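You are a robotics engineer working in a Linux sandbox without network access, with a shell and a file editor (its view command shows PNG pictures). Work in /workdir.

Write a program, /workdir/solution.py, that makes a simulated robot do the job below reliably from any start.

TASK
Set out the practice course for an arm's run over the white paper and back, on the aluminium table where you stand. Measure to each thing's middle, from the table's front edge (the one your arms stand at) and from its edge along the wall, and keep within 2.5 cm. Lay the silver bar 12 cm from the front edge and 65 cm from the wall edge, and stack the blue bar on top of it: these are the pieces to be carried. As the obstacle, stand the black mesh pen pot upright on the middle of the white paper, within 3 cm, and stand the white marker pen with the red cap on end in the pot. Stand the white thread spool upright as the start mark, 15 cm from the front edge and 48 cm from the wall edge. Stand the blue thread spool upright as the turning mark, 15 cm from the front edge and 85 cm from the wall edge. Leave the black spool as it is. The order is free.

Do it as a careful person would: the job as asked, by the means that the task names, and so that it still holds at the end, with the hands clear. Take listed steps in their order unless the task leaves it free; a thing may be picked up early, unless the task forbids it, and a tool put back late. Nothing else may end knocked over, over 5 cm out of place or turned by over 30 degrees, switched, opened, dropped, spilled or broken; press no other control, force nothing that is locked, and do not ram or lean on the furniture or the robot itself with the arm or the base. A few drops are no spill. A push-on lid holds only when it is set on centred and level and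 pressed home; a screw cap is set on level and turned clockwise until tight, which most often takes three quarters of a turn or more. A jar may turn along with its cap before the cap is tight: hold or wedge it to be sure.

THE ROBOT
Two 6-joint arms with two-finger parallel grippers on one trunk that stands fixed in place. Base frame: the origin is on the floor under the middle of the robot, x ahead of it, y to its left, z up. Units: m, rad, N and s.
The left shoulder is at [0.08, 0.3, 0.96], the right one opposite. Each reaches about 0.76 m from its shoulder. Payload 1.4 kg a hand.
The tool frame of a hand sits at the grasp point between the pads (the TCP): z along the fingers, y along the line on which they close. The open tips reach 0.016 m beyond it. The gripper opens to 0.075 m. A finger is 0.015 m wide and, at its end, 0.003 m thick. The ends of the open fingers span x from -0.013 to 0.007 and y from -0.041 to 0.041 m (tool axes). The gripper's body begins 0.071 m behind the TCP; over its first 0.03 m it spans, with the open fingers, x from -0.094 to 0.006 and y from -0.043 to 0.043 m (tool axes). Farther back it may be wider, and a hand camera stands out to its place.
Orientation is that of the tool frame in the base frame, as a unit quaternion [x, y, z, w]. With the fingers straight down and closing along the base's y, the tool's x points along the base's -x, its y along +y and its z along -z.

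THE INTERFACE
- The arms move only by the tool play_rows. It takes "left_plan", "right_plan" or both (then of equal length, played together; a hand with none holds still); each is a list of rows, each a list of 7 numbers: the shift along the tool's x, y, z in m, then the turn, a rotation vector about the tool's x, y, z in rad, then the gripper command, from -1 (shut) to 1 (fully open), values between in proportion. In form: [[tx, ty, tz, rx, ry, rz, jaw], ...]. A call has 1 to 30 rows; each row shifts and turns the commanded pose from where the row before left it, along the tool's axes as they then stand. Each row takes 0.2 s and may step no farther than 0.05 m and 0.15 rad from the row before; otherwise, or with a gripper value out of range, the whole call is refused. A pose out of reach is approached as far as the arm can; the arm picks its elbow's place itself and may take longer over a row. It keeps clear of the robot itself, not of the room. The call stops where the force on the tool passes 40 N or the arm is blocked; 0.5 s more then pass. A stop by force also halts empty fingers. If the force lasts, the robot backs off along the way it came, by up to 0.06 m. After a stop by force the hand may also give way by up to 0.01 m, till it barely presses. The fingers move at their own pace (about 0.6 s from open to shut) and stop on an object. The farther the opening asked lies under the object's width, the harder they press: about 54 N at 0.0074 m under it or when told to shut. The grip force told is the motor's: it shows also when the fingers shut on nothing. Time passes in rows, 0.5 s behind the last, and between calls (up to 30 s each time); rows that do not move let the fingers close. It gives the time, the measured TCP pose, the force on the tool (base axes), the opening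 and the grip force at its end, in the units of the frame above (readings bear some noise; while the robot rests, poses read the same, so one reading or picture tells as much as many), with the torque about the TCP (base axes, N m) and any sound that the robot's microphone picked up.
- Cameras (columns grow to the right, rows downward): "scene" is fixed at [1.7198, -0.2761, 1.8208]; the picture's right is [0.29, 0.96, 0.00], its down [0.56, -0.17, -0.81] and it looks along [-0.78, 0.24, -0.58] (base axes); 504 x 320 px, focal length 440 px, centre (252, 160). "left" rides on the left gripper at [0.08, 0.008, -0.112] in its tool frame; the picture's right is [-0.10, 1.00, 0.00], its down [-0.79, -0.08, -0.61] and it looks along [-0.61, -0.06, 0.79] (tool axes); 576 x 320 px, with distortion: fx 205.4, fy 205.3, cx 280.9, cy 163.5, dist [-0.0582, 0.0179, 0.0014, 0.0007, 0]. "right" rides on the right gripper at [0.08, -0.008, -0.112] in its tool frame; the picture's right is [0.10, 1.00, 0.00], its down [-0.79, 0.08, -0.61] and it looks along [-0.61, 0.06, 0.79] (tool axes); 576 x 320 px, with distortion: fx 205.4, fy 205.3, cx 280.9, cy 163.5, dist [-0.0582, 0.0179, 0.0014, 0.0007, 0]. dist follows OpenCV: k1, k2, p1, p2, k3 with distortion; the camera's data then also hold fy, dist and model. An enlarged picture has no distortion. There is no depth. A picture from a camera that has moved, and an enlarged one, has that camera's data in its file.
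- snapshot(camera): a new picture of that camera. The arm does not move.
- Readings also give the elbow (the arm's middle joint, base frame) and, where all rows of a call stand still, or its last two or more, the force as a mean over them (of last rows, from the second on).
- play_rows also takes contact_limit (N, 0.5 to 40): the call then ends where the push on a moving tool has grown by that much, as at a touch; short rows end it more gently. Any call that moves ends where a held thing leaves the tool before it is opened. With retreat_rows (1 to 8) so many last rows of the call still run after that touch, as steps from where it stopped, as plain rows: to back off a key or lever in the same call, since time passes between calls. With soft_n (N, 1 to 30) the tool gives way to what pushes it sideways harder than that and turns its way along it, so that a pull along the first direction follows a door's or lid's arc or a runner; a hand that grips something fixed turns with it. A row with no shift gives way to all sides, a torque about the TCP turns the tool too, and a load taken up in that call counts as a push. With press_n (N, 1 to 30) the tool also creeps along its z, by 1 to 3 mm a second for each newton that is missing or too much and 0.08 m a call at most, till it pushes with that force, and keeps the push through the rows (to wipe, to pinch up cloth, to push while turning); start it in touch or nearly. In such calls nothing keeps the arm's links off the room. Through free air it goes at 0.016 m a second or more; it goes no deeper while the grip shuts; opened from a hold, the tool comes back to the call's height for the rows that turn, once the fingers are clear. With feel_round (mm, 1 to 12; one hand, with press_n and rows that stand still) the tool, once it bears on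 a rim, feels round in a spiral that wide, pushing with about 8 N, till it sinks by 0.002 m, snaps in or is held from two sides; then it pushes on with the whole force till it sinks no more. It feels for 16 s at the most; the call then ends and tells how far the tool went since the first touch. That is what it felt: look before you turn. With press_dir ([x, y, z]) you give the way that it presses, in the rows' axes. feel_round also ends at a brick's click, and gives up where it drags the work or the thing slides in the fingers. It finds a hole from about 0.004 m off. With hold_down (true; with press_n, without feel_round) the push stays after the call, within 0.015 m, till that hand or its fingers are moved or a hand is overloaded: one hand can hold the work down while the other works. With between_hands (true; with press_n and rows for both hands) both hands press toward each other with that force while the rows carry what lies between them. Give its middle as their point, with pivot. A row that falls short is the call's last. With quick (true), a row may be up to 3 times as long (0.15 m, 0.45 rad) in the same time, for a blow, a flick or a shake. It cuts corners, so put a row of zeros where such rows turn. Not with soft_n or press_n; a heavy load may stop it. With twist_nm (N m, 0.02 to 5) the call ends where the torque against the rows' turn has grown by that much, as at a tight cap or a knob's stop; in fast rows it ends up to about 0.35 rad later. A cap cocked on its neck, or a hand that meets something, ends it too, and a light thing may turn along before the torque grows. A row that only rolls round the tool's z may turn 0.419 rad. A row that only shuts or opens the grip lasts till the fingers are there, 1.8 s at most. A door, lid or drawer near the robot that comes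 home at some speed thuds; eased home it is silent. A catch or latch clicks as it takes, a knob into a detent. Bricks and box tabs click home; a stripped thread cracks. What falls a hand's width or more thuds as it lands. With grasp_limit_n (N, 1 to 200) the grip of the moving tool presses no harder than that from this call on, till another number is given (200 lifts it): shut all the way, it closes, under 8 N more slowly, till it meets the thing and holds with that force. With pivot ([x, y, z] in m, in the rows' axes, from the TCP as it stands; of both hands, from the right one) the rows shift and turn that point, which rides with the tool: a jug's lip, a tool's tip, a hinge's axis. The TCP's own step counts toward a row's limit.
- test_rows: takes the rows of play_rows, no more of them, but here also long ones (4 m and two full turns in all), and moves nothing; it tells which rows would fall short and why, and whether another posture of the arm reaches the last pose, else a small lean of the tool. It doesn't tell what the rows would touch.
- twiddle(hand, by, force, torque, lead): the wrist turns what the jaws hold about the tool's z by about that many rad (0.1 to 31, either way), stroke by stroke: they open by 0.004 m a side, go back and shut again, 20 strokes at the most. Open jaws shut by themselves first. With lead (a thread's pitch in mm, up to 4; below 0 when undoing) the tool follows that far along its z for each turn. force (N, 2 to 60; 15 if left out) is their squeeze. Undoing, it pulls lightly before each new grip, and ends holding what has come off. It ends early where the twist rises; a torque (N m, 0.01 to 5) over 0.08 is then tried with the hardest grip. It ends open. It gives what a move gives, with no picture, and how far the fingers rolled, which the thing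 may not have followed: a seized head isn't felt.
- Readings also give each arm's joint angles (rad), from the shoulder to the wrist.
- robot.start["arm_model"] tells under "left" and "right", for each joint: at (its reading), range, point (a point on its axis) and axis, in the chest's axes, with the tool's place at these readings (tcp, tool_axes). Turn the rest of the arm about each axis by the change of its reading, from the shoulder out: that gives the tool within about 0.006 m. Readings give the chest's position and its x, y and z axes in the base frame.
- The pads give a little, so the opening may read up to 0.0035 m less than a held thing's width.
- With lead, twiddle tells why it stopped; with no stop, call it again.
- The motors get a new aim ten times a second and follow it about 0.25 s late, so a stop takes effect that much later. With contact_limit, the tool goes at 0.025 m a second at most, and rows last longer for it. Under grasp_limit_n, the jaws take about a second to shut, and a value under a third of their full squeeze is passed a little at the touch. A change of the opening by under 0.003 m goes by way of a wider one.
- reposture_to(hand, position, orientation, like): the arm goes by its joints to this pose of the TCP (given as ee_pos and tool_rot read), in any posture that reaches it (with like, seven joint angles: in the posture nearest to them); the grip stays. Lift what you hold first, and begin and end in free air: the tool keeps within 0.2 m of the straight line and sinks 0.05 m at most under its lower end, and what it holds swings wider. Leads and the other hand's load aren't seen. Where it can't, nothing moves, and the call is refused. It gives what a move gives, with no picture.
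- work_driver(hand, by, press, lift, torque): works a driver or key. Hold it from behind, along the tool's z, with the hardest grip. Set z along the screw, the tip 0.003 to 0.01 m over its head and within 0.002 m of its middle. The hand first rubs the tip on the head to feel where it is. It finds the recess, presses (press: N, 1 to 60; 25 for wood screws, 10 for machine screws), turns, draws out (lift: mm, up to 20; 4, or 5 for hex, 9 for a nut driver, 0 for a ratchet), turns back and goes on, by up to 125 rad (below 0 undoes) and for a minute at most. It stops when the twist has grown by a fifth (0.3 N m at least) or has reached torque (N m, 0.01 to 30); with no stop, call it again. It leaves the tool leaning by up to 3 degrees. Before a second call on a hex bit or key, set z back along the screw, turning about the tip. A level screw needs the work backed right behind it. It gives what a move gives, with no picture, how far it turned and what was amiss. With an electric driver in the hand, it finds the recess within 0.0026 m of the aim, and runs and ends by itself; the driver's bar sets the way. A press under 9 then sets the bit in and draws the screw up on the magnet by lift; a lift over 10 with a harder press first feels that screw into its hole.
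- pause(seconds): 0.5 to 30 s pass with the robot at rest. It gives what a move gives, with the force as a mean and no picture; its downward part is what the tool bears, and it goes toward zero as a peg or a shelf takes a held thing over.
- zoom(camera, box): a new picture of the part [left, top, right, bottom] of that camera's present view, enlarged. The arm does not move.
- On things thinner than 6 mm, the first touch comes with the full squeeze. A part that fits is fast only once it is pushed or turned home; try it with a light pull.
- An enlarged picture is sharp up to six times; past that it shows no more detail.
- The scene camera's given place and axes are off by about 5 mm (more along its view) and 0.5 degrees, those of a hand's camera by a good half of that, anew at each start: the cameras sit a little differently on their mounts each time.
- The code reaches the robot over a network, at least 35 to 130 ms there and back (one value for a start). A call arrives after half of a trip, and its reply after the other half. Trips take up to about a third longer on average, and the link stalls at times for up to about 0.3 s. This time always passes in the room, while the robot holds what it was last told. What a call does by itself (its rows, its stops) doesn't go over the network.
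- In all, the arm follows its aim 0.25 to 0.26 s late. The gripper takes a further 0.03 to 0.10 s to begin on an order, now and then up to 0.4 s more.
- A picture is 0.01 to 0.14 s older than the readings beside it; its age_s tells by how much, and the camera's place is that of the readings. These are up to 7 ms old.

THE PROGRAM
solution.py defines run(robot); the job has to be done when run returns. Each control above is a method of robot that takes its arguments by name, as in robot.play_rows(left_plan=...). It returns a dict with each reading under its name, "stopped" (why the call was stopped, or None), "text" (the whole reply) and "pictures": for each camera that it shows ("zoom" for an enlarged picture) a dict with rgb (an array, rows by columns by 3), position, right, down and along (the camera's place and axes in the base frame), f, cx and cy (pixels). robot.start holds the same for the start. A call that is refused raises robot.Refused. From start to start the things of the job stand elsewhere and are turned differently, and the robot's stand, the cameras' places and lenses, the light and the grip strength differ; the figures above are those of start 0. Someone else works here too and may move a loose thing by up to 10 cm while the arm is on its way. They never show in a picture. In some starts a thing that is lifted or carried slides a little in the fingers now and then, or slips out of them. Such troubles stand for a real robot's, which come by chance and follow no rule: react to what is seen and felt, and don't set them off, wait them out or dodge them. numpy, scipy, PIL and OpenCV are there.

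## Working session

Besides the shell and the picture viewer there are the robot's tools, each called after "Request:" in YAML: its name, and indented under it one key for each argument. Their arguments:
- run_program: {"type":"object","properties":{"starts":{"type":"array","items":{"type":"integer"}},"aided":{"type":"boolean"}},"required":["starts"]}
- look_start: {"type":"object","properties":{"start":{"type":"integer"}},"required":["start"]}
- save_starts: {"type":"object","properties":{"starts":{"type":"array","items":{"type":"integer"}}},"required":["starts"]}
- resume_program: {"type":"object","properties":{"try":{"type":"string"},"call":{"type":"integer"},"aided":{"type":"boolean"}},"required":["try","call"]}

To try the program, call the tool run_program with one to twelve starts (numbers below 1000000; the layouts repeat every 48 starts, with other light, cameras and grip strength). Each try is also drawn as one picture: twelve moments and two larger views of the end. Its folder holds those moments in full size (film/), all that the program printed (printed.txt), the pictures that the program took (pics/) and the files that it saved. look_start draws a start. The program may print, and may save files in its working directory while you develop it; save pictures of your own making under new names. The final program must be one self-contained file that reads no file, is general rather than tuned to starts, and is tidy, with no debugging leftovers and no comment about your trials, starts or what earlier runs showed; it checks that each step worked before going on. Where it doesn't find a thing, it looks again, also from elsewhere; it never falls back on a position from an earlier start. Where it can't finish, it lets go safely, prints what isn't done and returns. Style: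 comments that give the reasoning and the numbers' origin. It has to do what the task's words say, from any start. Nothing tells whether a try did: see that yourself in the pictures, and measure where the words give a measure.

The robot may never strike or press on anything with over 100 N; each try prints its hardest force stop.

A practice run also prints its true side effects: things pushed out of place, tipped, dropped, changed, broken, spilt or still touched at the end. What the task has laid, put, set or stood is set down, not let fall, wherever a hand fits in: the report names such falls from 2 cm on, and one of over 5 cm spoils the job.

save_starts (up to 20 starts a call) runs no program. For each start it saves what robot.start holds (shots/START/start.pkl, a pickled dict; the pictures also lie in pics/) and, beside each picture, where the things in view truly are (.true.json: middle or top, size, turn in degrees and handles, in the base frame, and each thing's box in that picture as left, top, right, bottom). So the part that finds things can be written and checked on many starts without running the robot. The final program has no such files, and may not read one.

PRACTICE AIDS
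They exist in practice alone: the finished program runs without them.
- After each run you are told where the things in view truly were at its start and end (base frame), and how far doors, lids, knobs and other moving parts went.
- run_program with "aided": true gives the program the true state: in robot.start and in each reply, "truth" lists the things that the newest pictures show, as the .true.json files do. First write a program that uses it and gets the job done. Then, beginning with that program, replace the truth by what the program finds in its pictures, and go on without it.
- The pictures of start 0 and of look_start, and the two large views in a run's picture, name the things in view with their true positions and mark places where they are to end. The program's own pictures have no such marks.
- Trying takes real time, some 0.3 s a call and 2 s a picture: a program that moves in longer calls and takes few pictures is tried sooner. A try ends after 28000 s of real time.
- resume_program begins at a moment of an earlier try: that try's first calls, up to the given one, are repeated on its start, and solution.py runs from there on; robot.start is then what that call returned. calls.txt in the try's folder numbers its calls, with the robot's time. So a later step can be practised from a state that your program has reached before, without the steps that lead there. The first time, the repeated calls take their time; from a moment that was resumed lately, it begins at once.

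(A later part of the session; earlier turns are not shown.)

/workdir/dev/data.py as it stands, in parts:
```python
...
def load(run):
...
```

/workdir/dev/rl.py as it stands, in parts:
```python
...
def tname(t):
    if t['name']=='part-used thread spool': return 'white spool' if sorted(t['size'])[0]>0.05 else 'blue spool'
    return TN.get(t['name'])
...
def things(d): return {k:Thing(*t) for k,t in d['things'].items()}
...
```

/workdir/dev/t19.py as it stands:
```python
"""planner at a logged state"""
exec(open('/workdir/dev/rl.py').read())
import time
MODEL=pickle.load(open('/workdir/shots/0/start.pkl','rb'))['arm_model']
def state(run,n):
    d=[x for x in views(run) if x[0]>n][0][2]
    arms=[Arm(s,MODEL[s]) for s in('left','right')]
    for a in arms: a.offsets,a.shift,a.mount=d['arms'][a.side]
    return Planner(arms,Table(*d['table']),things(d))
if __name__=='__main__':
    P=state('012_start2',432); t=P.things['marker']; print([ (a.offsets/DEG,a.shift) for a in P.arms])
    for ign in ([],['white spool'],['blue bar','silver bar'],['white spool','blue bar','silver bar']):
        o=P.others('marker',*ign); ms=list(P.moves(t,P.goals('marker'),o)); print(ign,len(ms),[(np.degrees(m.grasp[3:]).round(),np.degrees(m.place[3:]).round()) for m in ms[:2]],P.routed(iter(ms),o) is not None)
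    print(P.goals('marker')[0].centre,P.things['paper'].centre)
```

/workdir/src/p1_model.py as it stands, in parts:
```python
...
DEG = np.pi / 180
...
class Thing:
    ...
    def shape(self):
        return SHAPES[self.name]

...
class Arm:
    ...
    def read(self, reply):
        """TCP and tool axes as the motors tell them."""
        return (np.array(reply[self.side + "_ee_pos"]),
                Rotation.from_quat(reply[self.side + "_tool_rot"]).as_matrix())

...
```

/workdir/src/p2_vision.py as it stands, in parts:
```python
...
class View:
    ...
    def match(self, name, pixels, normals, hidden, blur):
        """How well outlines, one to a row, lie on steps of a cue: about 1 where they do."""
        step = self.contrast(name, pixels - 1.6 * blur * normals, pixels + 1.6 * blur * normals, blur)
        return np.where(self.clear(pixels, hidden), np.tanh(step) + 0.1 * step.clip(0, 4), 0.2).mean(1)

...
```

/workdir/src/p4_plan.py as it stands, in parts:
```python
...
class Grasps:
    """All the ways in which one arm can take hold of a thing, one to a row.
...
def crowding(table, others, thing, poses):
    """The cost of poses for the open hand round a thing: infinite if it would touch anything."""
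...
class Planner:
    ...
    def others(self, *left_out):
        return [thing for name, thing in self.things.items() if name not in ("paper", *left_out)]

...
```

```bash
cd /workdir; cat dev/story.py dev/sub.py dev/t15.py dev/t21.py dev/t8.py; ls runs | tail -40; ls runs/013_start18 | head -100
```

```text
import sys,re
for run in sys.argv[1:]:
    print('==',run); last=set()
    for l in open(f'/workdir/runs/{run}/dbg.txt'):
        l=l.rstrip()
        if ' MAP ' in l:
            items=re.findall(r'[a-z ]+\(.*?\)',l.split('s ',1)[1]); key=lambda s:(s.split('(')[0].strip(),)+tuple(round(float(x)*50) for x in re.findall(r'-?\d\.\d+',s))
            new=[i.strip() for i in items if key(i) not in last]; last={key(i) for i in items}
            print(l.split()[0],'MAP',l.split()[2],' '.join(new),'MISSING %d'%(8-len(items)) if 'MISSING' in l else '')
        elif 'LOWERED' in l: print('    low',l.split()[-1],end='; ')
        elif not l.startswith('  #'): print(l[:150])
def sub(p,*pairs):
    p='/workdir/'+p; s=open(p).read()
    for a,b in pairs:
        assert s.count(a)==1,(p,s.count(a),a)
        s=s.replace(a,b)
    open(p,'w').write(s)
def cut(p,a,b,new):
    p='/workdir/'+p; s=open(p).read(); i=s.index(a); j=s.index(b,i) if b else len(s); open(p,'w').write(s[:i]+new+s[j:])
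"""replay calibration on logged views; compare with truth"""
exec(open('/workdir/dev/t10.py').read().split("if __name__")[0])
MODEL=pickle.load(open('/workdir/shots/0/start.pkl','rb'))['arm_model']
def handview(run,L,n,name,d,arms):
    side=name.split('_')[1]; arm=arms[side]
    rd=[x[3] for x in L if x[1]=='play_rows' and x[0]<n][-1]
    v=mkview(run,name,d); v.__class__=HandView; v.arm=arm; v.tcp,tool=arm.read(rd); v.angles=arm.inverse(v.tcp,tool)[0]
    v.mounted=tool.T@(d['given'][0]-v.tcp),tool.T@d['given'][1]; v.name=name; v.n=n
    v.place,v.axes=v.camera(arm.offsets,arm.shift,arm.mount); return v
def replay(run,cache=True):
    L=pickle.load(open(f'/workdir/runs/{run}/log.pkl','rb')); V=views(run)
    arms={s:Arm(s,MODEL[s]) for s in('left','right')}
    k=[i for i,x in enumerate(V) if 'scene' in x[1]][0]
    scene=mkview(run,V[k][1],V[k][2]); scene.place,scene.axes=scene.given
    f=f'/workdir/runs/{run}/recal.pkl'
    if cache and os.path.exists(f):
        c=pickle.load(open(f,'rb'))
        for s,a in arms.items(): a.offsets,a.shift,a.mount=c['arms'][s]
        scene.place,scene.axes=c['scene']; th={k:Thing(*t) for k,t in c['things'].items()}
        hands=[handview(run,L,n,name,d,arms) for n,name,d,tr in V[:k]]
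    else:
        hands=[handview(run,L,n,name,d,arms) for n,name,d,tr in V[:k]]
        w=Worker.__new__(Worker); w.table=None
        th,S=calibrate(scene,hands,list(arms.values()),w.take_stock([scene],{},True))
        pickle.dump(dict(arms={s:(a.offsets,a.shift,a.mount) for s,a in arms.items()},scene=(scene.place,scene.axes),things={k:(t.name,t.centre,t.yaw,t.lean) for k,t in th.items()}),open(f,'wb'))
    return scene,hands,arms,th,V[k][3],V
if __name__=='__main__':
  for run in sys.argv[1:]:
    scene,hands,arms,th,tr,V=replay(run,False); T=truth_things(tr,th)
    e=np.array([th[n].centre-T[n].centre for n in th if n in T and n!='paper'])*1000; m=np.median(e,0)
    P=pickle.load(open(f'/workdir/runs/{run}/poses.pkl','rb')); E=[]
    for p in P:
        if p['n']>hands[-1].n and p['k']>=2:
            a=arms[p['side']]; tcp,tool=a.forward(p['ang']+a.offsets); c=tcp+a.shift+tool@(p['mounted'][0]+a.mount[3:]); R=tool@rotation(a.mount[:3])@p['mounted'][1]
            E.append(1000*((tcp+a.shift)-(p['p']+p['a']@R.T@(tcp+a.shift-c)))-m)
    E=np.array(E)
    tb=find_table(hands[0],scene,th); top=tr['table']['top']; c=np.array([top[0]-.5095,top[1]+.598,.85])
    pts=Table(c,0.).point(*np.array(list(MARKS.values())).T)
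    te=(tb.point(*np.array(list(MARKS.values())).T)-pts)*1000-m if tb else np.nan*m[None]
    print(run[4:],'map',m[:2].round(0),'scatter',abs(e-m).max().round(1),'tcp-map rms',np.sqrt((E**2).mean(0)).round(1),'max',abs(E).max(0).round(0),'marks',te[:,:2].mean(0).round(0),'yaw %.1f'%np.degrees(tb.yaw))
"""slides in the fingers, from PEEKs"""
import sys,glob,re,numpy as np
for run in sorted(sum([glob.glob('runs/%s_*'%a) for a in sys.argv[1:]],[])):
    g=None
    for l in open(run+'/dbg.txt'):
        if ' MOVE ' in l: mv=l.split(' ',3)[3].strip(); g=None
        m=re.match(r'  #(\d+) PEEK (\w+) off\(.*?\) \[(.*?)\] (.*)',l)
        if m:
            e=np.array(m[3].split(),float); d=eval(m[4])
            if m[2]=='gripped': g=e,d
            if m[2]=='above' and g and (np.linalg.norm(e-g[0])>6 or np.linalg.norm(e)>10): print(run[5:],m[1],mv.split('(')[0],mv.split('tilt')[1][:7],g[0],'->',e,'tilt',g[1].get('tilt'),d.get('tilt'))
from data import *
import json,os
def truth(i):
    T={}
    for f in glob.glob(f'../shots/{i}/pics/*.true.json'):
        d=json.load(open(f)); d=d if isinstance(d,list) else d.get('things',d)
        for k,v in things_of(d).items(): T.setdefault(k,v)
    return T
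def sim(T,arms,verbose=True):
    T=dict(T); table=T.pop('table'); T.setdefault('black spool',resting('black spool',table.point(.285,.249),0,0.)); out=[]
    P=Planner(arms,table,T)
    for k in range(12):
        t0=time.time(); m=P.next_move(ORDER)
        if m is None: break
        t=m.target
        if t.name=='marker' and not t.lying: t=replace(t,lean=.3)
        T[t.name]=t
        out.append(f"{m.arm.side[0].upper()}:{t.name.split()[0][:2]}{t.name.split()[-1][0]}{'' if P.done(t.name) else '*(%.2f,%.2f)'%tuple(table.measure(t.centre)[:2])} t{np.degrees(m.grasp[4]):.0f}"+(f"/{np.degrees(m.place[4]):.0f}" if abs(m.place[4]-m.grasp[4])>.01 else '')+(f" sk{np.degrees(wrap(m.grasp[3]-m.thing.yaw,np.pi)):.0f}" if m.thing.lying and abs(wrap(m.grasp[3]-m.thing.yaw,np.pi))>.01 else '')+f" w{len(m.way)}"+(f" h{100*(m.way[:,2].max()-m.grasp[2]):.0f}" if m.way[:,2].max()-m.grasp[2]>.035 else '')+(f" {time.time()-t0:.0f}s" if time.time()-t0>3 else ''))
    return [n for n in ORDER if not P.done(n)],out
if __name__=='__main__':
    st=pickle.load(open('../shots/0/start.pkl','rb')); arms=[Arm(s,st['arm_model'][s]) for s in('left','right')]
    for i in map(int,sys.argv[1:]):
        T=truth(i); miss=[n for n in list(SHAPES)+['table'] if n not in T and n!='black spool']
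        if miss: print(i,'missing',miss); continue
        if os.environ.get('FAR'):
            d=np.array([.362,.644,.85])-T['table'].corner; T={n:(replace(t,corner=t.corner+d) if n=='table' else t.shifted(d[0],d[1])) for n,t in T.items()}
        left,out=sim(T,arms); print(i,T['table'].corner[:2],'LEFT',left,' | '.join(out),flush=True)
007_start9
008_start5
009_start5
010_start0
010_start1
010_start10
010_start11
010_start12
010_start2
010_start3
010_start4
010_start6
010_start7
010_start8
010_start9
011_start0
012_start0
012_start11
012_start13
012_start15
012_start16
012_start17
012_start18
012_start19
012_start2
012_start20
012_start7
012_start8
013_start17
013_start18
013_start19
013_start2
013_start21
013_start22
013_start23
013_start24
013_start25
013_start26
013_start27
013_start28
calls.txt
dbg.txt
film
film.png
log.pkl
pics
printed.txt
solution.py
v004_left.jpg
v006_left.jpg
v008_left.jpg
v010_left.jpg
v012_left.jpg
v014_left.jpg
v017_right.jpg
v019_right.jpg
v021_right.jpg
v023_right.jpg
v025_right.jpg
v032_scene.jpg
v040_scene.jpg
v041_left.jpg
v045_left.jpg
v056_scene.jpg
v057_left.jpg
v063_left.jpg
v076_scene.jpg
v084_scene.jpg
v085_left.jpg
v092_left.jpg
v103_scene.jpg
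v104_left.jpg
v111_left.jpg
v122_scene.jpg
v130_scene.jpg
v131_left.jpg
v141_left.jpg
v153_scene.jpg
v154_left.jpg
v161_left.jpg
v172_scene.jpg
v180_scene.jpg
v181_left.jpg
v185_left.jpg
v197_scene.jpg
v198_left.jpg
v205_left.jpg
v216_scene.jpg
v225_scene.jpg
v226_right.jpg
v233_right.jpg
v244_scene.jpg
v245_right.jpg
v252_right.jpg
v264_scene.jpg
v272_scene.jpg
v273_left.jpg
v278_left.jpg
v291_scene.jpg
v292_left.jpg
v297_left.jpg
v312_scene.jpg
v320_scene.jpg
v321_right.jpg
v325_right.jpg
v336_scene.jpg
v337_right.jpg
v343_right.jpg
v355_scene.jpg
v363_scene.jpg
v364_left.jpg
v373_left.jpg
v386_scene.jpg
v387_left.jpg
v406_left.jpg
v419_scene.jpg
v421_left.jpg
v423_left.jpg
v425_left.jpg
v427_left.jpg
v429_left.jpg
v432_right.jpg
v434_right.jpg
v436_right.jpg
v438_right.jpg
v440_right.jpg
v447_scene.jpg
```

```bash
cd /workdir; grep -n -A70 '^#355' runs/013_start18/dbg.txt | cut -c1-220 | head -90; python3 dev/story.py 013_start26
```

```text
233:#355 MAP 0s paper(0.357,0.644) black s(0.290,0.248) blue sp(0.148,0.850) blue ba(0.124,0.652,-3,top) silver (0.122,0.652,179) marker(0.121,0.360,22) white s(0.149,0.481) pot(0.343,0.638) 
234:#355 MOVE 0s left marker(0.121,0.360,22) -> marker(0.343,0.638,lean0) tilt 15/95 way 3 h25
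235-  #356 l go [0.415 0.407 1.034] y28 t15 err(ahead,side,up)[-1.3  2.5  0.8] [0.6 0.4] F[-5.6 -1.2 -3.5] w49.8 g0  
236-  #357 l go [0.469 0.399 0.944] y22 t15 err(ahead,side,up)[-1.5  0.1  3.4] [-0.2  0. ] F[-4.3 -0.5 -1.2] w49.8 g0  
237-  #364 aim corr [ 0.8 -1.9  0. ] -1.1
238-  #365 l go [0.476 0.399 0.899] y21 t15 err(ahead,side,up)[ 4.2 -0.   4.6] [0.  0.4] F[ 0.  -0.2  1.4] w49.8 g0  
239-  #366 l go [0.476 0.399 0.899] y21 t15 err(ahead,side,up)[-2.  -0.5 -5.9] [-0.1 -0.4] F[1.9 2.1 2.3] w49.8 g0  
240-  #367 l go [0.476 0.399 0.899] y21 t15 err(ahead,side,up)[-1.3 -0.9 -2.6] [-0.1 -0.3] F[3.5 0.7 0.8] w49.8 g0  
241-  #368 l go [0.479 0.4   0.869] y21 t15 err(ahead,side,up)[ 1.2 -3.7 13.2] [-0.3  0.6] F[3.6 0.9 5.3] w49.8 g0  
242-  #369 l go [0.479 0.4   0.869] y21 t15 err(ahead,side,up)[ 2.4 -2.6 -2. ] [-0.2  0.3] F[6.2 1.2 4.8] w49.7 g0  
243-  #370 l go [0.479 0.4   0.869] y21 t15 err(ahead,side,up)[ 2.3 -2.3 -2. ] [-0.2  0.2] F[ 3.9 -1.1  5.5] w49.7 g0  
244-  #371 l go [0.479 0.4   0.869] y21 t15 err(ahead,side,up)[ 2.   0.1 -2.3] [-0.1  0.3] F[5.  0.3 2.6] w50.1 g1  
245-  #372 l fingers 0.000 -> w15.4 grip 57.8 z0.8672 F[ 4.6 -0.1  3.6]
246-  #373 PEEK gripped off(ahead,side,up) [82.8 -0.5  3.5] {'yaw': 21.0, 'tilt': 117, 'foot_top_z': [0.847, 0.874]}
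247-  #374 l go [0.479 0.4   0.897] y21 t15 err(ahead,side,up)[ -9.9   4.8 -16.5] [ 0.1 -2.8] F[ 0.  -0.6 -2.6] w15.3 g58  
248-  #375 l go [0.479 0.4   0.897] y21 t15 err(ahead,side,up)[0.4 3.  3. ] [0. 0.] F[ 2.9  0.8 -1.3] w15.3 g58  
249-  #376 l go [0.552 0.388 0.982] y12 t34 err(ahead,side,up)[-2.3  1.9 -1.2] [ 0.4 -0.3] F[ 1.   0.5 -1.7] w15.3 g57  
250-  #377 l go [0.634 0.283 1.011] y2 t49 err(ahead,side,up)[-1.9 -0.1 13.8] [-0.3  1.4] F[-7.3  0.9 -4.2] w15.3 g58  
251-  #378 l go [0.634 0.283 1.011] y2 t49 err(ahead,side,up)[ 1.3 -1.4  2.6] [-0.2  0.3] F[-0.3  0.8  0.5] w15.3 g58  
252-  #379 l go [0.652 0.105 1.117] y-18 t95 err(ahead,side,up)[1.7 1.9 0.9] [ 0.6 -0.2] F[-0.3  1.3  0.4] w15.3 g58  
253-  #380 l go [0.652 0.105 1.117] y-18 t95 err(ahead,side,up)[ 1.4 -0.8  0.1] [-0.4  0.3] F[1.1 0.4 1.5] w15.3 g58  
254-  #387 PEEK above off(ahead,side,up) [ 8.8 -0.3 82.8] {'yaw': -23.0, 'tilt': 94, 'foot_top_z': [1.076, 1.214]}
255-  #388 l go [0.652 0.105 1.107] y-18 t95 err(ahead,side,up)[-0.5 -0.4  0.5] [-0.2 -0. ] F[ 1.8 -0.2  0.7] w15.3 g58  CL
256-  #389 l go [0.652 0.105 1.097] y-18 t95 err(ahead,side,up)[-0.5 -0.4 -0.2] [-0.2  0.1] F[1.7 0.7 2.7] w15.3 g58  CL
257-  #390 l go [0.652 0.105 1.087] y-18 t95 err(ahead,side,up)[-0.3  0.5  1.2] [ 0.3 -0.2] F[-0.1  0.3  1.9] w15.3 g58  CL
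258-  #391 l go [0.652 0.105 1.078] y-18 t95 err(ahead,side,up)[-0.  -0.4 -0.8] [ 0.3 -0.2] F[ 0.9 -0.5  1.3] w15.3 g58  CL
259-  #392 l go [0.652 0.105 1.067] y-18 t95 err(ahead,side,up)[ 1.  -0.5  0.2] [ 0.  -0.1] F[0.  0.3 3.1] w15.3 g58  CL
260-  #393 l go [0.652 0.105 1.058] y-18 t95 err(ahead,side,up)[-0.2 -0.1 -0.2] [-0.  -0.2] F[-0.6  0.7  2.1] w15.3 g58  CL
261-  #394 l go [0.652 0.105 1.048] y-18 t95 err(ahead,side,up)[ 0.3 -1.5 -1. ] [-0.2  0.3] F[-3.8  2.1  2.4] w15.3 g58  CL
262-  #395 l go [0.652 0.105 1.037] y-18 t95 err(ahead,side,up)[ 0.2  0.5 -0.4] [-0.1  0.3] F[-0.1 -0.2  2.4] w15.3 g59  CL
263-  #396 l go [0.652 0.105 1.026] y-18 t95 err(ahead,side,up)[-0.2  0.  -0.1] [-0.1 -0.2] F[-1.6  0.6  2. ] w15.3 g58  CL
264-  #397 l go [0.652 0.105 1.016] y-18 t95 err(ahead,side,up)[0.7 0.5 1.3] [-0.  -0.2] F[ 0.  -0.3  3.8] w15.3 g58  CL
265-  #398 l go [0.652 0.105 1.007] y-18 t95 err(ahead,side,up)[ 0.6 -0.3  0.1] [0.2 0. ] F[0.4 1.  2.3] w15.3 g58  CL
266-  #399 l go [0.652 0.105 0.998] y-18 t95 err(ahead,side,up)[ 0.   0.2 -0.1] [0.1 0.2] F[ 1.  -0.7  1.4] w15.3 g58  CL
267-  #400 l go [0.652 0.105 0.988] y-18 t95 err(ahead,side,up)[-0.9 -1.3 -1.1] [0.1 0.2] F[ 4.  -1.   0.4] w15.3 g58  CL
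268-  #401 l go [0.652 0.105 0.976] y-18 t95 err(ahead,side,up)[ 0.2  0.4 -0.7] [-0.1  0.1] F[-1.8 -0.5  2.2] w15.3 g58  CL
269-  #402 l go [0.652 0.105 0.966] y-18 t95 err(ahead,side,up)[-0.2  0.4  2.8] [-0.2 -0.1] F[-0.4  0.6  1.9] w15.3 g58  CL
270-  #403 l go [0.652 0.105 0.959] y-18 t95 err(ahead,side,up)[0.6 0.1 6.9] [-0.   1.1] F[-2.5  0.1  4.8] w15.3 g58  CL
271-  #404 l go [0.652 0.105 0.956] y-18 t95 err(ahead,side,up)[ 0.9  0.1 10.8] [-0.2  1.7] F[-4.4  0.4  5.7] w15.3 g58  CL
272-  #405 l go [0.652 0.104 0.981] y-18 t97 err(ahead,side,up)[  1.3  -0.2 -14.5] [ 0.2 -0.6] F[ 0.5  0.4 -1.2] w15.3 g58  
273-  #405 LOWERED -9.2
274-  #406 PEEK lowered off(ahead,side,up) [ 9.4 -1.4 81.9] {'yaw': -24.0, 'tilt': 93, 'foot_top_z': [0.926, 1.063]}
275-  #407 l fingers 0.050 -> w50.5 grip 0.1 z0.9662 F[-0.6 -0.6 -0.5]
276-  #408 l go [0.654 0.104 0.994] y-18 t96 err(ahead,side,up)[ -2.5   0.4 -20.3] [ 0.  -3.2] F[ 3.9 -1.3 -4.3] w50.5 g0  
277-  #409 l go [0.654 0.104 0.994] y-18 t96 err(ahead,side,up)[-0.4  0.8 -4.3] [ 0.3 -1. ] F[ 0.1 -0.3 -2.7] w50.5 g0  
278-  #410 l go [0.601 0.122 1.016] y-18 t96 err(ahead,side,up)[ 0.9 -0.9  5. ] [-0.1  0.8] F[ 3.8 -0.9  0.6] w50.5 g0  
279-  #411 l go [0.561 0.146 1.047] y-12 t67 err(ahead,side,up)[-1.1  2.2 -2.5] [-0.   0.3] F[ 3.3 -1.  -1.3] w50.5 g0  
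280-  #412 l go [0.168 0.468 1.03 ] y57 t15 err(ahead,side,up)[-2.1 -1.9 -0. ] [0.2 0.2] F[ 0.4 -2.5 -3. ] w50.5 g0  
281-  #413 l fingers 0.075 -> w74.7 grip 0.0 z1.0300 F[-0.8 -1.2 -0.6]
282-  #420 l go [0.37 0.26 1.03] y-12 t15 err(ahead,side,up)[-3.3  1.5  2.7] [ 0.4 -0.2] F[-5.4  1.4 -5.1] w74.7 g0  
283-  #422 l go [0.43 0.31 1.03] y-58 t25 err(ahead,side,up)[ 3.5 -0.9  0.7] [-0.5  0. ] F[-0.4 -0.5 -0.4] w74.7 g0  
284-  #424 l go [0.52 0.17 1.03] y-18 t40 err(ahead,side,up)[-2.6  2.6  0.8] [-0.2 -0.3] F[-8.2  4.2 -5.3] w74.7 g0  
285-  #426 l go [0.39 0.12 1.03] y28 t25 err(ahead,side,up)[ 2.7 -2.7 -1.6] [0.1 0.2] F[-1.4  1.3 -1.2] w74.7 g0  
286-  #428 l go [0.39 0.06 1.03] y-33 t24 err(ahead,side,up)[-1.5  1.2  1.4] [ 0.7 -0.1] F[-2.1  1.9 -1.1] w74.7 g0  
287-  #430 l go [0.168 0.468 1.03 ] y57 t15 err(ahead,side,up)[-2.8 -4.5 -2.6] [-0.8 -0.6] F[ 1.1 -3.1 -1.8] w74.7 g0  
288-  #431 r go [ 0.37 -0.26  1.03] y12 t15 err(ahead,side,up)[-1.7 -2.1  0.2] [-0.3  0.1] F[-4.2 -0.9 -3.6] w74.4 g0  
289-  #433 r go [ 0.43 -0.31  1.03] y58 t25 err(ahead,side,up)[ 2.7 -1.   0. ] [ 0. -0.] F[-3.9  1.  -2.9] w74.4 g0  
290-  #435 r go [ 0.52 -0.17  1.03] y18 t40 err(ahead,side,up)[-2.5  0.3  1.2] [ 0.5 -0.1] F[ 2.6 -0.1  1.3] w74.4 g0  
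291-  #437 r go [ 0.39 -0.12  1.03] y-28 t25 err(ahead,side,up)[ 0.1  1.5 -1.5] [-0.1 -0. ] F[-4.7 -4.9 -4.4] w74.4 g0  
292-  #439 r go [ 0.39 -0.06  1.03] y33 t24 err(ahead,side,up)[-1.9 -2.3  0.4] [-0.7 -0.1] F[-1.8 -3.1 -2.7] w74.4 g0  
293-  #441 r go [ 0.168 -0.468  1.03 ] y-57 t15 err(ahead,side,up)[-0.1  4.7 -0.4] [ 0.5 -0.4] F[-0.1  3.5 -4. ] w74.4 g0  
294-#447 MAP 25s paper(0.393,0.648) black s(0.289,0.248) blue sp(0.148,0.849) blue ba(0.125,0.653,-0,top) silver (0.122,0.652,179) white s(0.152,0.481) pot(0.432,0.624) marker(0.421,0.622,170,lean29) 
295-Not in place: pot, marker
== 013_start26
#35 MAP 18s paper(0.359,0.641) black s(0.289,0.247) blue sp(0.179,0.993) blue ba(0.292,0.395,45) marker(0.184,0.614,89) white s(0.125,0.863) pot(0.364,0.907) silver (0.373,0.652,-178) 
#35 MOVE 4s left white s(0.125,0.863) -> white s(0.150,0.480) tilt 35/35 way 2 h3
    low -3.3; #92 MAP 0s white s(0.151,0.480) 
#92 MOVE 5s right pot(0.363,0.907) -> pot(0.120,0.810) tilt 65/65 way 1 h3
    low 2.6; #146 MAP 0s pot(0.117,0.807) 
#146 MOVE 8s right pot(0.117,0.807) -> pot(0.090,0.810) tilt 30/30 way 1 h3
    low -0.7; #201 MAP 0s pot(0.088,0.811) 
#201 MOVE 8s right pot(0.088,0.811) -> pot(0.120,0.810) tilt 30/30 way 1 h3
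    low -0.7; #256 MAP 0s pot(0.121,0.806) 
#256 MOVE 7s right pot(0.121,0.806) -> pot(0.090,0.810) tilt 30/30 way 1 h3
    low -2.8; #312 MAP 0s pot(0.091,0.808) 
#312 MOVE 9s right pot(0.091,0.808) -> pot(0.120,0.810) tilt 30/30 way 1 h3
    low -1.9; #367 MAP 0s pot(0.118,0.810) 
#367 MOVE 7s right pot(0.118,0.810) -> pot(0.090,0.810) tilt 30/30 way 1 h3
    low 0.2; #423 MAP 0s pot(0.091,0.809) 
#423 MOVE 7s right pot(0.091,0.809) -> pot(0.120,0.810) tilt 30/30 way 1 h3
    low -2.7; #478 MAP 0s pot(0.121,0.807) 
#478 MOVE 8s right pot(0.121,0.807) -> pot(0.090,0.810) tilt 30/30 way 1 h3
    low 1.0; #532 MAP 0s pot(0.088,0.810) 
#532 MOVE 6s right pot(0.088,0.810) -> pot(0.240,0.810) tilt 45/45 way 1 h3
    low 1.9; #589 MAP 0s pot(0.241,0.809) 
#589 MOVE 0s right blue sp(0.179,0.993) -> blue sp(0.150,0.850) tilt 25/25 way 1 h3
    low -1.1; #643 MAP 1s blue sp(0.149,0.847) 
Not in place: silver bar, blue bar, pot, marker
```

```bash
cd /workdir; python3 - <<'E'
import cv2,numpy as np
r='runs/013_start18/'
ims=[cv2.imread(r+n+'.jpg') for n in('v364_left','v373_left','v387_left','v406_left')]
a=np.vstack([np.hstack(ims[:2]),np.hstack(ims[2:])])
s1=cv2.imread(r+'v386_scene.jpg'); s2=cv2.imread(r+'v419_scene.jpg'); print(s1.shape)
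s=np.hstack([s1,s2]); s=cv2.resize(s,None,fx=a.shape[1]/s.shape[1],fy=a.shape[1]/s.shape[1])
cv2.imwrite('/tmp/a.png',np.vstack([a,s]))
E
```

```text
(448, 1153, 3)
```

View /tmp/a.png

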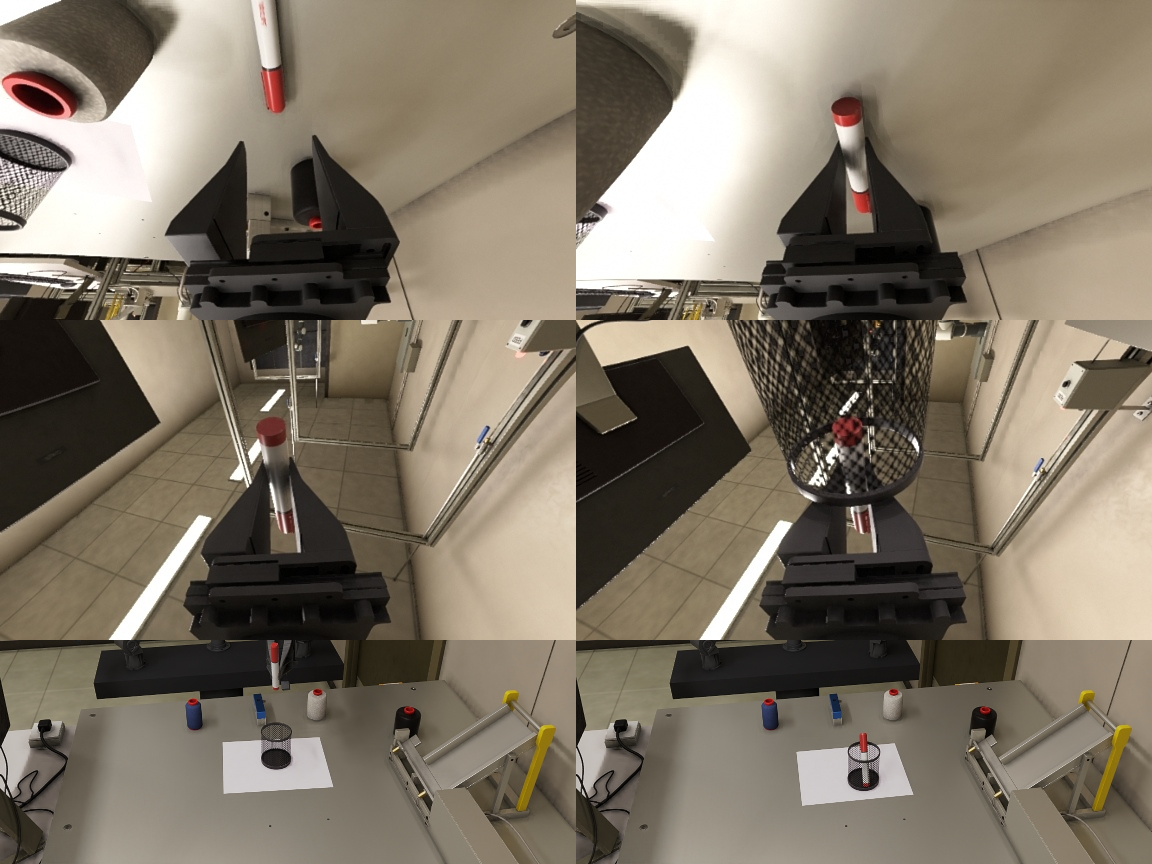

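```bash
cd /workdir; cat runs/013_start18/printed.txt | tail -20; ls runs/013_start18/film; sed -n 400,425p runs/013_start18/calls.txt | cut -c1-200; python3 - <<'E'
import pickle
L=pickle.load(open('runs/013_start18/log.pkl','rb'))
for x in L:
    if x[1] in('zoom','snapshot') and 380<x[0]<450:
        print(x[0],x[1],[(t['name'],t.get('centre'),t.get('tilt')) for t in x[3].get('truth',[]) if t['name'] in('pen pot','marker pen','sheet of paper')])
    if x[1]=='play_rows' and 404<x[0]<414: print(x[0],x[3]['time'],x[3]['text'][:0],{k:v for k,v in x[3].items() if 'sound' in k or k=='stopped'})
print([x[3]['text'] for x in L if x[0]==407][0])
E
```

```text
Not in place: pot, marker
00_0s.png
01_28s.png
02_48s.png
03_92s.png
04_122s.png
05_152s.png
06_184s.png
07_229s.png
08_286s.png
09_358s.png
10_421s.png
11_517s.png
400 453.0 s play_rows
401 454.5 s play_rows
402 455.9 s play_rows
403 457.3 s play_rows
404 458.8 s play_rows
405 460.2 s play_rows
406 460.3 s snapshot
407 461.5 s play_rows
408 463.0 s play_rows
409 464.8 s play_rows
410 466.4 s play_rows
411 468.5 s play_rows
412 473.1 s play_rows
413 474.4 s play_rows
414 474.5 s zoom
415 474.7 s zoom
416 474.8 s zoom
417 474.9 s zoom
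418 475.0 s zoom
419 475.2 s zoom
420 479.1 s play_rows
421 479.2 s snapshot
422 482.1 s play_rows
423 482.2 s snapshot
424 484.8 s play_rows
425 485.0 s snapshot
381 zoom [('pen pot', [0.653, 0.105, 0.899], 0), ('sheet of paper', [0.666, 0.099, 0.85], None), ('marker pen', [0.662, 0.1, 1.145], 94)]
382 zoom [('pen pot', [0.653, 0.105, 0.899], 0), ('sheet of paper', [0.666, 0.099, 0.85], None), ('marker pen', [0.662, 0.1, 1.145], 94)]
383 zoom [('pen pot', [0.653, 0.105, 0.899], 0), ('sheet of paper', [0.666, 0.099, 0.85], None), ('marker pen', [0.662, 0.1, 1.145], 94)]
384 zoom [('pen pot', [0.653, 0.105, 0.899], 0), ('sheet of paper', [0.666, 0.099, 0.85], None), ('marker pen', [0.662, 0.1, 1.145], 94)]
385 zoom [('pen pot', [0.653, 0.105, 0.899], 0), ('sheet of paper', [0.666, 0.099, 0.85], None), ('marker pen', [0.662, 0.1, 1.145], 94)]
386 zoom [('pen pot', [0.653, 0.105, 0.899], 0), ('sheet of paper', [0.666, 0.099, 0.85], None), ('marker pen', [0.662, 0.1, 1.145], 94)]
387 snapshot [('pen pot', [0.653, 0.105, 0.899], 0), ('sheet of paper', [0.666, 0.099, 0.85], None), ('marker pen', [0.662, 0.1, 1.145], 94)]
405 460.2  {'stopped': None}
406 snapshot [('pen pot', [0.653, 0.105, 0.899], 0), ('sheet of paper', [0.666, 0.099, 0.85], None), ('marker pen', [0.664, 0.099, 0.994], 93)]
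407 461.5  {'stopped': None}
408 463.0  {'stopped': None}
409 464.8  {'stopped': None}
410 466.4  {'stopped': None}
411 468.5  {'stopped': None}
412 473.1  {'stopped': None}
413 474.4  {'stopped': None}
414 zoom [('pen pot', [0.741, 0.119, 0.899], 0), ('sheet of paper', [0.702, 0.096, 0.85], None), ('marker pen', [0.735, 0.122, 0.916], 115)]
415 zoom [('pen pot', [0.741, 0.119, 0.899], 0), ('sheet of paper', [0.702, 0.096, 0.85], None), ('marker pen', [0.735, 0.122, 0.916], 115)]
416 zoom [('pen pot', [0.741, 0.119, 0.899], 0), ('sheet of paper', [0.702, 0.096, 0.85], None), ('marker pen', [0.735, 0.122, 0.916], 115)]
417 zoom [('pen pot', [0.741, 0.119, 0.899], 0), ('sheet of paper', [0.702, 0.096, 0.85], None), ('marker pen', [0.735, 0.122, 0.916], 115)]
418 zoom [('pen pot', [0.741, 0.119, 0.899], 0), ('sheet of paper', [0.702, 0.096, 0.85], None), ('marker pen', [0.735, 0.122, 0.916], 115)]
419 zoom [('pen pot', [0.741, 0.119, 0.899], 0), ('sheet of paper', [0.702, 0.096, 0.85], None), ('marker pen', [0.735, 0.122, 0.916], 115)]
421 snapshot [('pen pot', [0.741, 0.119, 0.899], 0), ('sheet of paper', [0.702, 0.096, 0.85], None), ('marker pen', [0.735, 0.122, 0.916], 115)]
423 snapshot [('pen pot', [0.741, 0.119, 0.899], 0), ('sheet of paper', [0.702, 0.096, 0.85], None), ('marker pen', [0.735, 0.122, 0.916], 115)]
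425 snapshot [('pen pot', [0.741, 0.119, 0.899], 0), ('sheet of paper', [0.702, 0.096, 0.85], None), ('marker pen', [0.735, 0.122, 0.916], 115)]
427 snapshot [('pen pot', [0.741, 0.119, 0.899], 0), ('sheet of paper', [0.702, 0.096, 0.85], None), ('marker pen', [0.735, 0.122, 0.916], 115)]
429 snapshot [('pen pot', [0.741, 0.119, 0.899], 0), ('sheet of paper', [0.702, 0.096, 0.85], None), ('marker pen', [0.735, 0.122, 0.916], 115)]
432 snapshot [('pen pot', [0.741, 0.119, 0.899], 0), ('sheet of paper', [0.702, 0.096, 0.85], None), ('marker pen', [0.735, 0.122, 0.916], 115)]
434 snapshot [('pen pot', [0.741, 0.119, 0.899], 0), ('sheet of paper', [0.702, 0.096, 0.85], None), ('marker pen', [0.735, 0.122, 0.916], 115)]
436 snapshot [('pen pot', [0.741, 0.119, 0.899], 0), ('sheet of paper', [0.702, 0.096, 0.85], None), ('marker pen', [0.735, 0.122, 0.916], 115)]
438 snapshot [('pen pot', [0.741, 0.119, 0.899], 0), ('sheet of paper', [0.702, 0.096, 0.85], None), ('marker pen', [0.735, 0.122, 0.916], 115)]
440 snapshot [('pen pot', [0.741, 0.119, 0.899], 0), ('sheet of paper', [0.702, 0.096, 0.85], None), ('marker pen', [0.735, 0.122, 0.916], 115)]
442 zoom [('pen pot', [0.741, 0.119, 0.899], 0), ('sheet of paper', [0.702, 0.096, 0.85], None), ('marker pen', [0.735, 0.122, 0.916], 115)]
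443 zoom [('pen pot', [0.741, 0.119, 0.899], 0), ('sheet of paper', [0.702, 0.096, 0.85], None), ('marker pen', [0.735, 0.122, 0.916], 115)]
444 zoom [('pen pot', [0.741, 0.119, 0.899], 0), ('sheet of paper', [0.702, 0.096, 0.85], None), ('marker pen', [0.735, 0.122, 0.916], 115)]
445 zoom [('pen pot', [0.741, 0.119, 0.899], 0), ('sheet of paper', [0.702, 0.096, 0.85], None), ('marker pen', [0.735, 0.122, 0.916], 115)]
446 zoom [('pen pot', [0.741, 0.119, 0.899], 0), ('sheet of paper', [0.702, 0.096, 0.85], None), ('marker pen', [0.735, 0.122, 0.916], 115)]
447 zoom [('pen pot', [0.741, 0.119, 0.899], 0), ('sheet of paper', [0.702, 0.096, 0.85], None), ('marker pen', [0.735, 0.122, 0.916], 115)]
time: 461.5
left_ee_pos: [0.6464, 0.1045, 0.973]
left_tool_rot: [0.095, 0.651, -0.149, 0.738]
left_ft_force: [-0.6, -0.6, -0.5]
left_mean force: [0.51, -0.5, -1.11]
left_ft_torque: [0.14, 0.3, 0.02]
left_grip_width: 0.0505
left_grasp_force: 0.1
left_joint angles: [0.309, 0.714, 0.0, 1.866, -1.143, 1.538, 0.059]
left_elbow: [0.2431, 0.2405, 1.1606]
right_ee_pos: [0.161, -0.4686, 1.0366]
right_tool_rot: [0.46, 0.876, -0.064, 0.129]
right_ft_force: [0.0, 1.0, 0.3]
right_mean force: [-0.02, 1.07, -0.37]
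right_ft_torque: [0.02, 0.02, -0.04]
right_grip_width: 0.0744
right_grasp_force: 0.1
right_joint angles: [-1.038, -0.353, 0.0, 1.876, 1.332, 1.545, -0.068]
right_elbow: [0.0269, -0.2364, 1.207]
left joints allow a turn about the tool's z of: [2.094, -1.92]
chest position: [-0.0, -0.0, 0.9601]
chest axes: [[1.0, 0.0, 0.0001], [0.0, 1.0, 0.0], [-0.0001, 0.0, 1.0]]
heard: thud
```

```bash
cd /workdir; cat > dev/t25.py <<'E'
"""things that moved while not held"""
exec(open('/workdir/dev/rl.py').read())
import re
for run in sorted(sum([glob.glob('runs/%s_*'%a) for a in sys.argv[1:]],[])):
    L=pickle.load(open(run+'/log.pkl','rb')); last={}; held=[]; cur=None
    for l in open(run+'/dbg.txt'):
        if ' MOVE ' in l: cur=l.split(' ',4)[4].split('(')[0].strip()
        m=re.match(r'  #(\d+) . fingers ([\d.]+)',l)
        if m and float(m[2])==0: held.append([cur,int(m[1]),1e9])
        elif m and held and held[-1][2]==1e9: held[-1][2]=int(m[1])
    ev=[]
    for x in L:
        if x[1] in('zoom','snapshot'):
            for t in x[3].get('truth',[]):
                n=tname(t)
                if not n: continue
                c=np.array(t['centre'])
                if n in last and np.linalg.norm((c-last[n][1])[:2])>0.02 and not any(n.startswith(h[0]) and h[1]<x[0]-1 and h[2]>last[n][0]+1 for h in held):
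                    ev.append(f"{n} #{last[n][0]}-{x[0]} {last[n][1][:2]} d{(c-last[n][1])[:2]}")
                last[n]=x[0],c
    print(run[5:],' | '.join(ev))
E
python3 dev/t25.py 010 011 012 013
```

```text
010_start0 
010_start1 
010_start10 
010_start11 pot #192-199 [0.673 0.101] d[ 0.13  -0.048]
010_start12 silver bar #113-119 [0.423 0.151] d[0.012 0.091] | marker #113-119 [0.457 0.229] d[0.012 0.031] | blue bar #303-308 [0.607 0.39 ] d[-0.028 -0.015] | blue bar #337-341 [0.436 0.411] d[ 0.078 -0.035]
010_start2 pot #356-363 [0.706 0.116] d[-0.072  0.02 ] | paper #356-363 [0.695 0.112] d[-0.07   0.019] | marker #356-363 [0.703 0.115] d[-0.057  0.015]
010_start3 
010_start4 white spool #221-223 [ 0.409 -0.186] d[ 0.006 -0.079]
010_start6 pot #197-204 [ 0.625 -0.064] d[-0.013 -0.016]
010_start7 
010_start8 
010_start9 Traceback (most recent call last):
  File "/workdir/dev/t25.py", line 5, in <module>
    L=pickle.load(open(run+'/log.pkl','rb')); last={}; held=[]; cur=None
                  ~~~~^^^^^^^^^^^^^^^^^^^^^
FileNotFoundError: [Errno 2] No such file or directory: 'runs/011_start0/log.pkl'
```

```bash
cd /workdir; python3 dev/t25.py 012 013; for r in 010_start11:185:200 010_start4:212:224 ; do IFS=: read a b c <<<"$r"; echo == $a; awk -v b=$b -v c=$c '{n=$1; sub("#","",n); if (n+0>=b && n+0<=c) print}' runs/$a/dbg.txt | cut -c1-170; done
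```

```text
012_start0 
012_start11 
012_start13 
012_start15 
012_start16 
012_start17 
012_start18 marker #369-373 [0.46  0.168] d[-0.055  0.007] | silver bar #472-476 [0.425 0.1  ] d[0.016 0.063] | blue bar #472-476 [0.443 0.062] d[-0.001  0.028] | marker #472-476 [0.408 0.174] d[0.021 0.066] | silver bar #524-528 [0.441 0.163] d[0.021 0.017]
012_start19 marker #561-569 [0.652 0.154] d[ 0.02  -0.005]
012_start2 
012_start20 blue bar #102-107 [0.665 0.357] d[-0.001 -0.021]
012_start7 white spool #271-274 [0.452 0.266] d[-0.066  0.044]
012_start8 
013_start17 blue spool #519-522 [ 0.51  -0.259] d[-0.065 -0.015]
013_start18 marker #364-373 [0.43  0.381] d[0.078 0.031] | pot #406-414 [0.653 0.105] d[0.088 0.014] | paper #406-414 [0.666 0.099] d[ 0.036 -0.003] | marker #406-414 [0.664 0.099] d[0.071 0.023]
013_start19 blue bar #126-129 [0.601 0.367] d[0.062 0.002]
013_start2 
013_start21 white spool #301-305 [ 0.396 -0.072] d[-0.029 -0.075]
013_start22 
013_start23 
013_start24 
013_start25 
013_start26 
013_start27 
013_start28 marker #478-486 [0.667 0.155] d[ 0.022 -0.005]
== 010_start11
  #185 l go [ 0.6   -0.148  0.974] y-33 t65 err(ahead,side,up)[-0.5  1.5  4.5] [0.2 0.1] F[ 3.5 -3.7  1.3] w7.3 g55  
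  #186 l go [0.678 0.14  0.974] y-18 t65 err(ahead,side,up)[ -0.7  -1.6 -18.7] [ 0.4 -1.5] F[ 4.3 -1.9 -1.8] w7.3 g56  
  #187 l go [0.678 0.14  0.974] y-18 t65 err(ahead,side,up)[-1.7  0.1 -7. ] [-0.2 -0.8] F[-0.1 -0.2 -4.1] w7.3 g55  
  #188 l go [0.678 0.14  0.974] y-18 t65 err(ahead,side,up)[-0.9  0.2 -0.5] [-0.1 -0. ] F[-0.6 -1.5 -3.2] w7.3 g55  
  #189 PEEK above off(ahead,side,up) [ 5.2 -0.8  4.5] {'yaw': -159.0, 'tilt': 7, 'foot_top_z': [0.875, 0.986]}
  #190 l go [0.678 0.14  0.942] y-18 t65 err(ahead,side,up)[ 2.8  0.3 26.2] [0.1 2.7] F[ 0.2 -0.1  0.8] w7.3 g55  CL
  #191 l go [0.678 0.14  0.942] y-18 t65 err(ahead,side,up)[1.1 0.3 2.9] [0.1 0.5] F[-7.   2.  -0.6] w7.3 g54  CL
  #192 PEEK lowered off(ahead,side,up) [ 5.5 -0.   6.1] {'yaw': -158.0, 'tilt': 8, 'foot_top_z': [0.848, 0.96]}
  #193 l fingers 0.034 -> w34.2 grip 0.1 z0.9452 F[0.  0.2 0.6]
  #194 l go [0.641 0.152 1.008] y-18 t65 err(ahead,side,up)[ 6.6 -0.4 -5.7] [0.  0.6] F[ 7.8 -2.7 -0.7] w34.2 g0  
  #195 l go [0.641 0.152 1.008] y-18 t65 err(ahead,side,up)[-0.8 -0.5 -2.8] [ 0.1 -0.4] F[ 3.8 -1.9 -1.4] w34.2 g0  
  #196 l go [0.64  0.152 1.04 ] y-18 t65 err(ahead,side,up)[-2.1  0.4 -5.1] [ 0.2 -0.6] F[-0.8 -0.1 -3. ] w34.2 g0  
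  #197 l go [0.168 0.468 1.03 ] y57 t15 err(ahead,side,up)[1.  0.9 2.4] [-0.3  0.5] F[-0.1 -1.3 -2.8] w34.2 g0  
  #198 l fingers 0.075 -> w75.1 grip 0.1 z1.0330 F[ 0.4 -1.5 -1.9]
== 010_start4
#221 MAP 0s paper(0.355,0.647) black s(0.289,0.250) blue sp(0.166,1.017) blue ba(0.125,0.645,179,top) marker(0.153,0.389,0) white s(0.100,0.836) pot(0.415,0.928) silver (
#221 MOVE 0s left white s(0.100,0.836) -> white s(0.150,0.480) tilt 40/40 way 3 h8
  #222 l go [ 0.397 -0.167  0.977] y-54 t40 err(ahead,side,up)[-2.9  0.3  4.4] [0.5 0.5] F[-7.2 10.2 -3.8] w74.5 g0  
```

```bash
cd /workdir; cat > dev/t26.py <<'E'
exec(open('/workdir/dev/t19.py').read().rsplit("if __name__",1)[0])
P=state('013_start26',35); print([ (a.offsets/DEG,a.shift) for a in P.arms],P.table)
for name in ('silver bar','marker','blue bar'):
    t=P.things[name]; print(name,t.centre,np.degrees(t.yaw))
    for a in P.arms:
        for askew in (False,True):
            g=Grasps(a,t,askew)
            if len(g.poses)==0: print(' ',a.side,askew,'none'); continue
            cr=crowding(P.table,P.others(name),t,g.poses); cr0=crowding(P.table,[],t,g.poses)
            print(' ',a.side,askew,len(g.poses),'clear',np.isfinite(cr).sum(),'alone',np.isfinite(cr0).sum(),'tilts',np.unique(np.degrees(g.poses[:,4]).round()),'alone tilts',np.unique(np.degrees(g.poses[np.isfinite(cr0),4]).round()))
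E
python3 dev/t26.py; python3 - <<'E'
import pickle
m=pickle.load(open('/workdir/shots/0/start.pkl','rb'))['arm_model']['left']
for k,v in m.items(): print(k,v)
E
```

```text
[(array([-0.037, -0.188, -0.844, -2.831,  0.987,  0.354]), array([-0.017, -0.002, -0.003])), (array([-0.173,  0.162, -0.12 , -1.589,  0.042,  2.019]), array([-0.007, -0.002,  0.002]))] Table(corner=array([0.355, 0.792, 0.85 ]), yaw=np.float64(0.003490658503988693))
silver bar [0.73  0.141 0.862] 182.24174307552678
  left False 24 clear 0 alone 2 tilts [55. 60. 65.] alone tilts [55.]
  left True 99 clear 0 alone 9 tilts [50. 55. 60. 65.] alone tilts [50. 55.]
  right False none
  right True none
marker [0.541 0.179 0.859] 89.1209680163306
  left False none
  left True none
  right False none
  right True none
blue bar [0.649 0.398 0.862] 44.99273117477804
  left False 85 clear 38 alone 40 tilts [40. 45. 50. 55. 60. 65.] alone tilts [40. 45. 50. 55.]
  left True 425 clear 180 alone 183 tilts [30. 35. 40. 45. 50. 55. 60. 65.] alone tilts [30. 35. 40. 45. 50. 55.]
  right False none
  right True none
at [0.00227, 0.46583, 0.0, 1.62804, 1.0472, 1.56434, -0.00436]
range [[-2.58309, 3.01942], [-1.53589, 2.05949], [0.0, 0.0], [0.03491, 3.05433], [-1.53589, 1.53589], [0.03491, 3.10669], [-2.05949, 2.05949]]
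point [[0.06, 0.3, -0.0409], [0.08, 0.2999, 0.0], [0.08, 0.2999, 0.0], [0.1986, 0.2997, 0.2359], [0.4408, 0.2991, 0.1654], [0.4803, 0.2991, 0.0914], [0.4408, 0.2989, 0.0561]]
axis [[0.0, 0.0, -1.0], [0.0022, 1.0, 0.0], [0.0, 0.0, 0.0], [0.0022, 1.0, 0.0], [0.0022, 1.0, 0.0], [1.0, -0.0022, 0.0004], [-0.0004, 0.0064, 1.0]]
slides [False, False, False, False, False, False, False]
tcp [0.3969, 0.2984, -0.0749]
tool_axes [[-1.0, 0.0066, -0.0004], [0.0066, 1.0, -0.0064], [0.0004, -0.0064, -1.0]]
```

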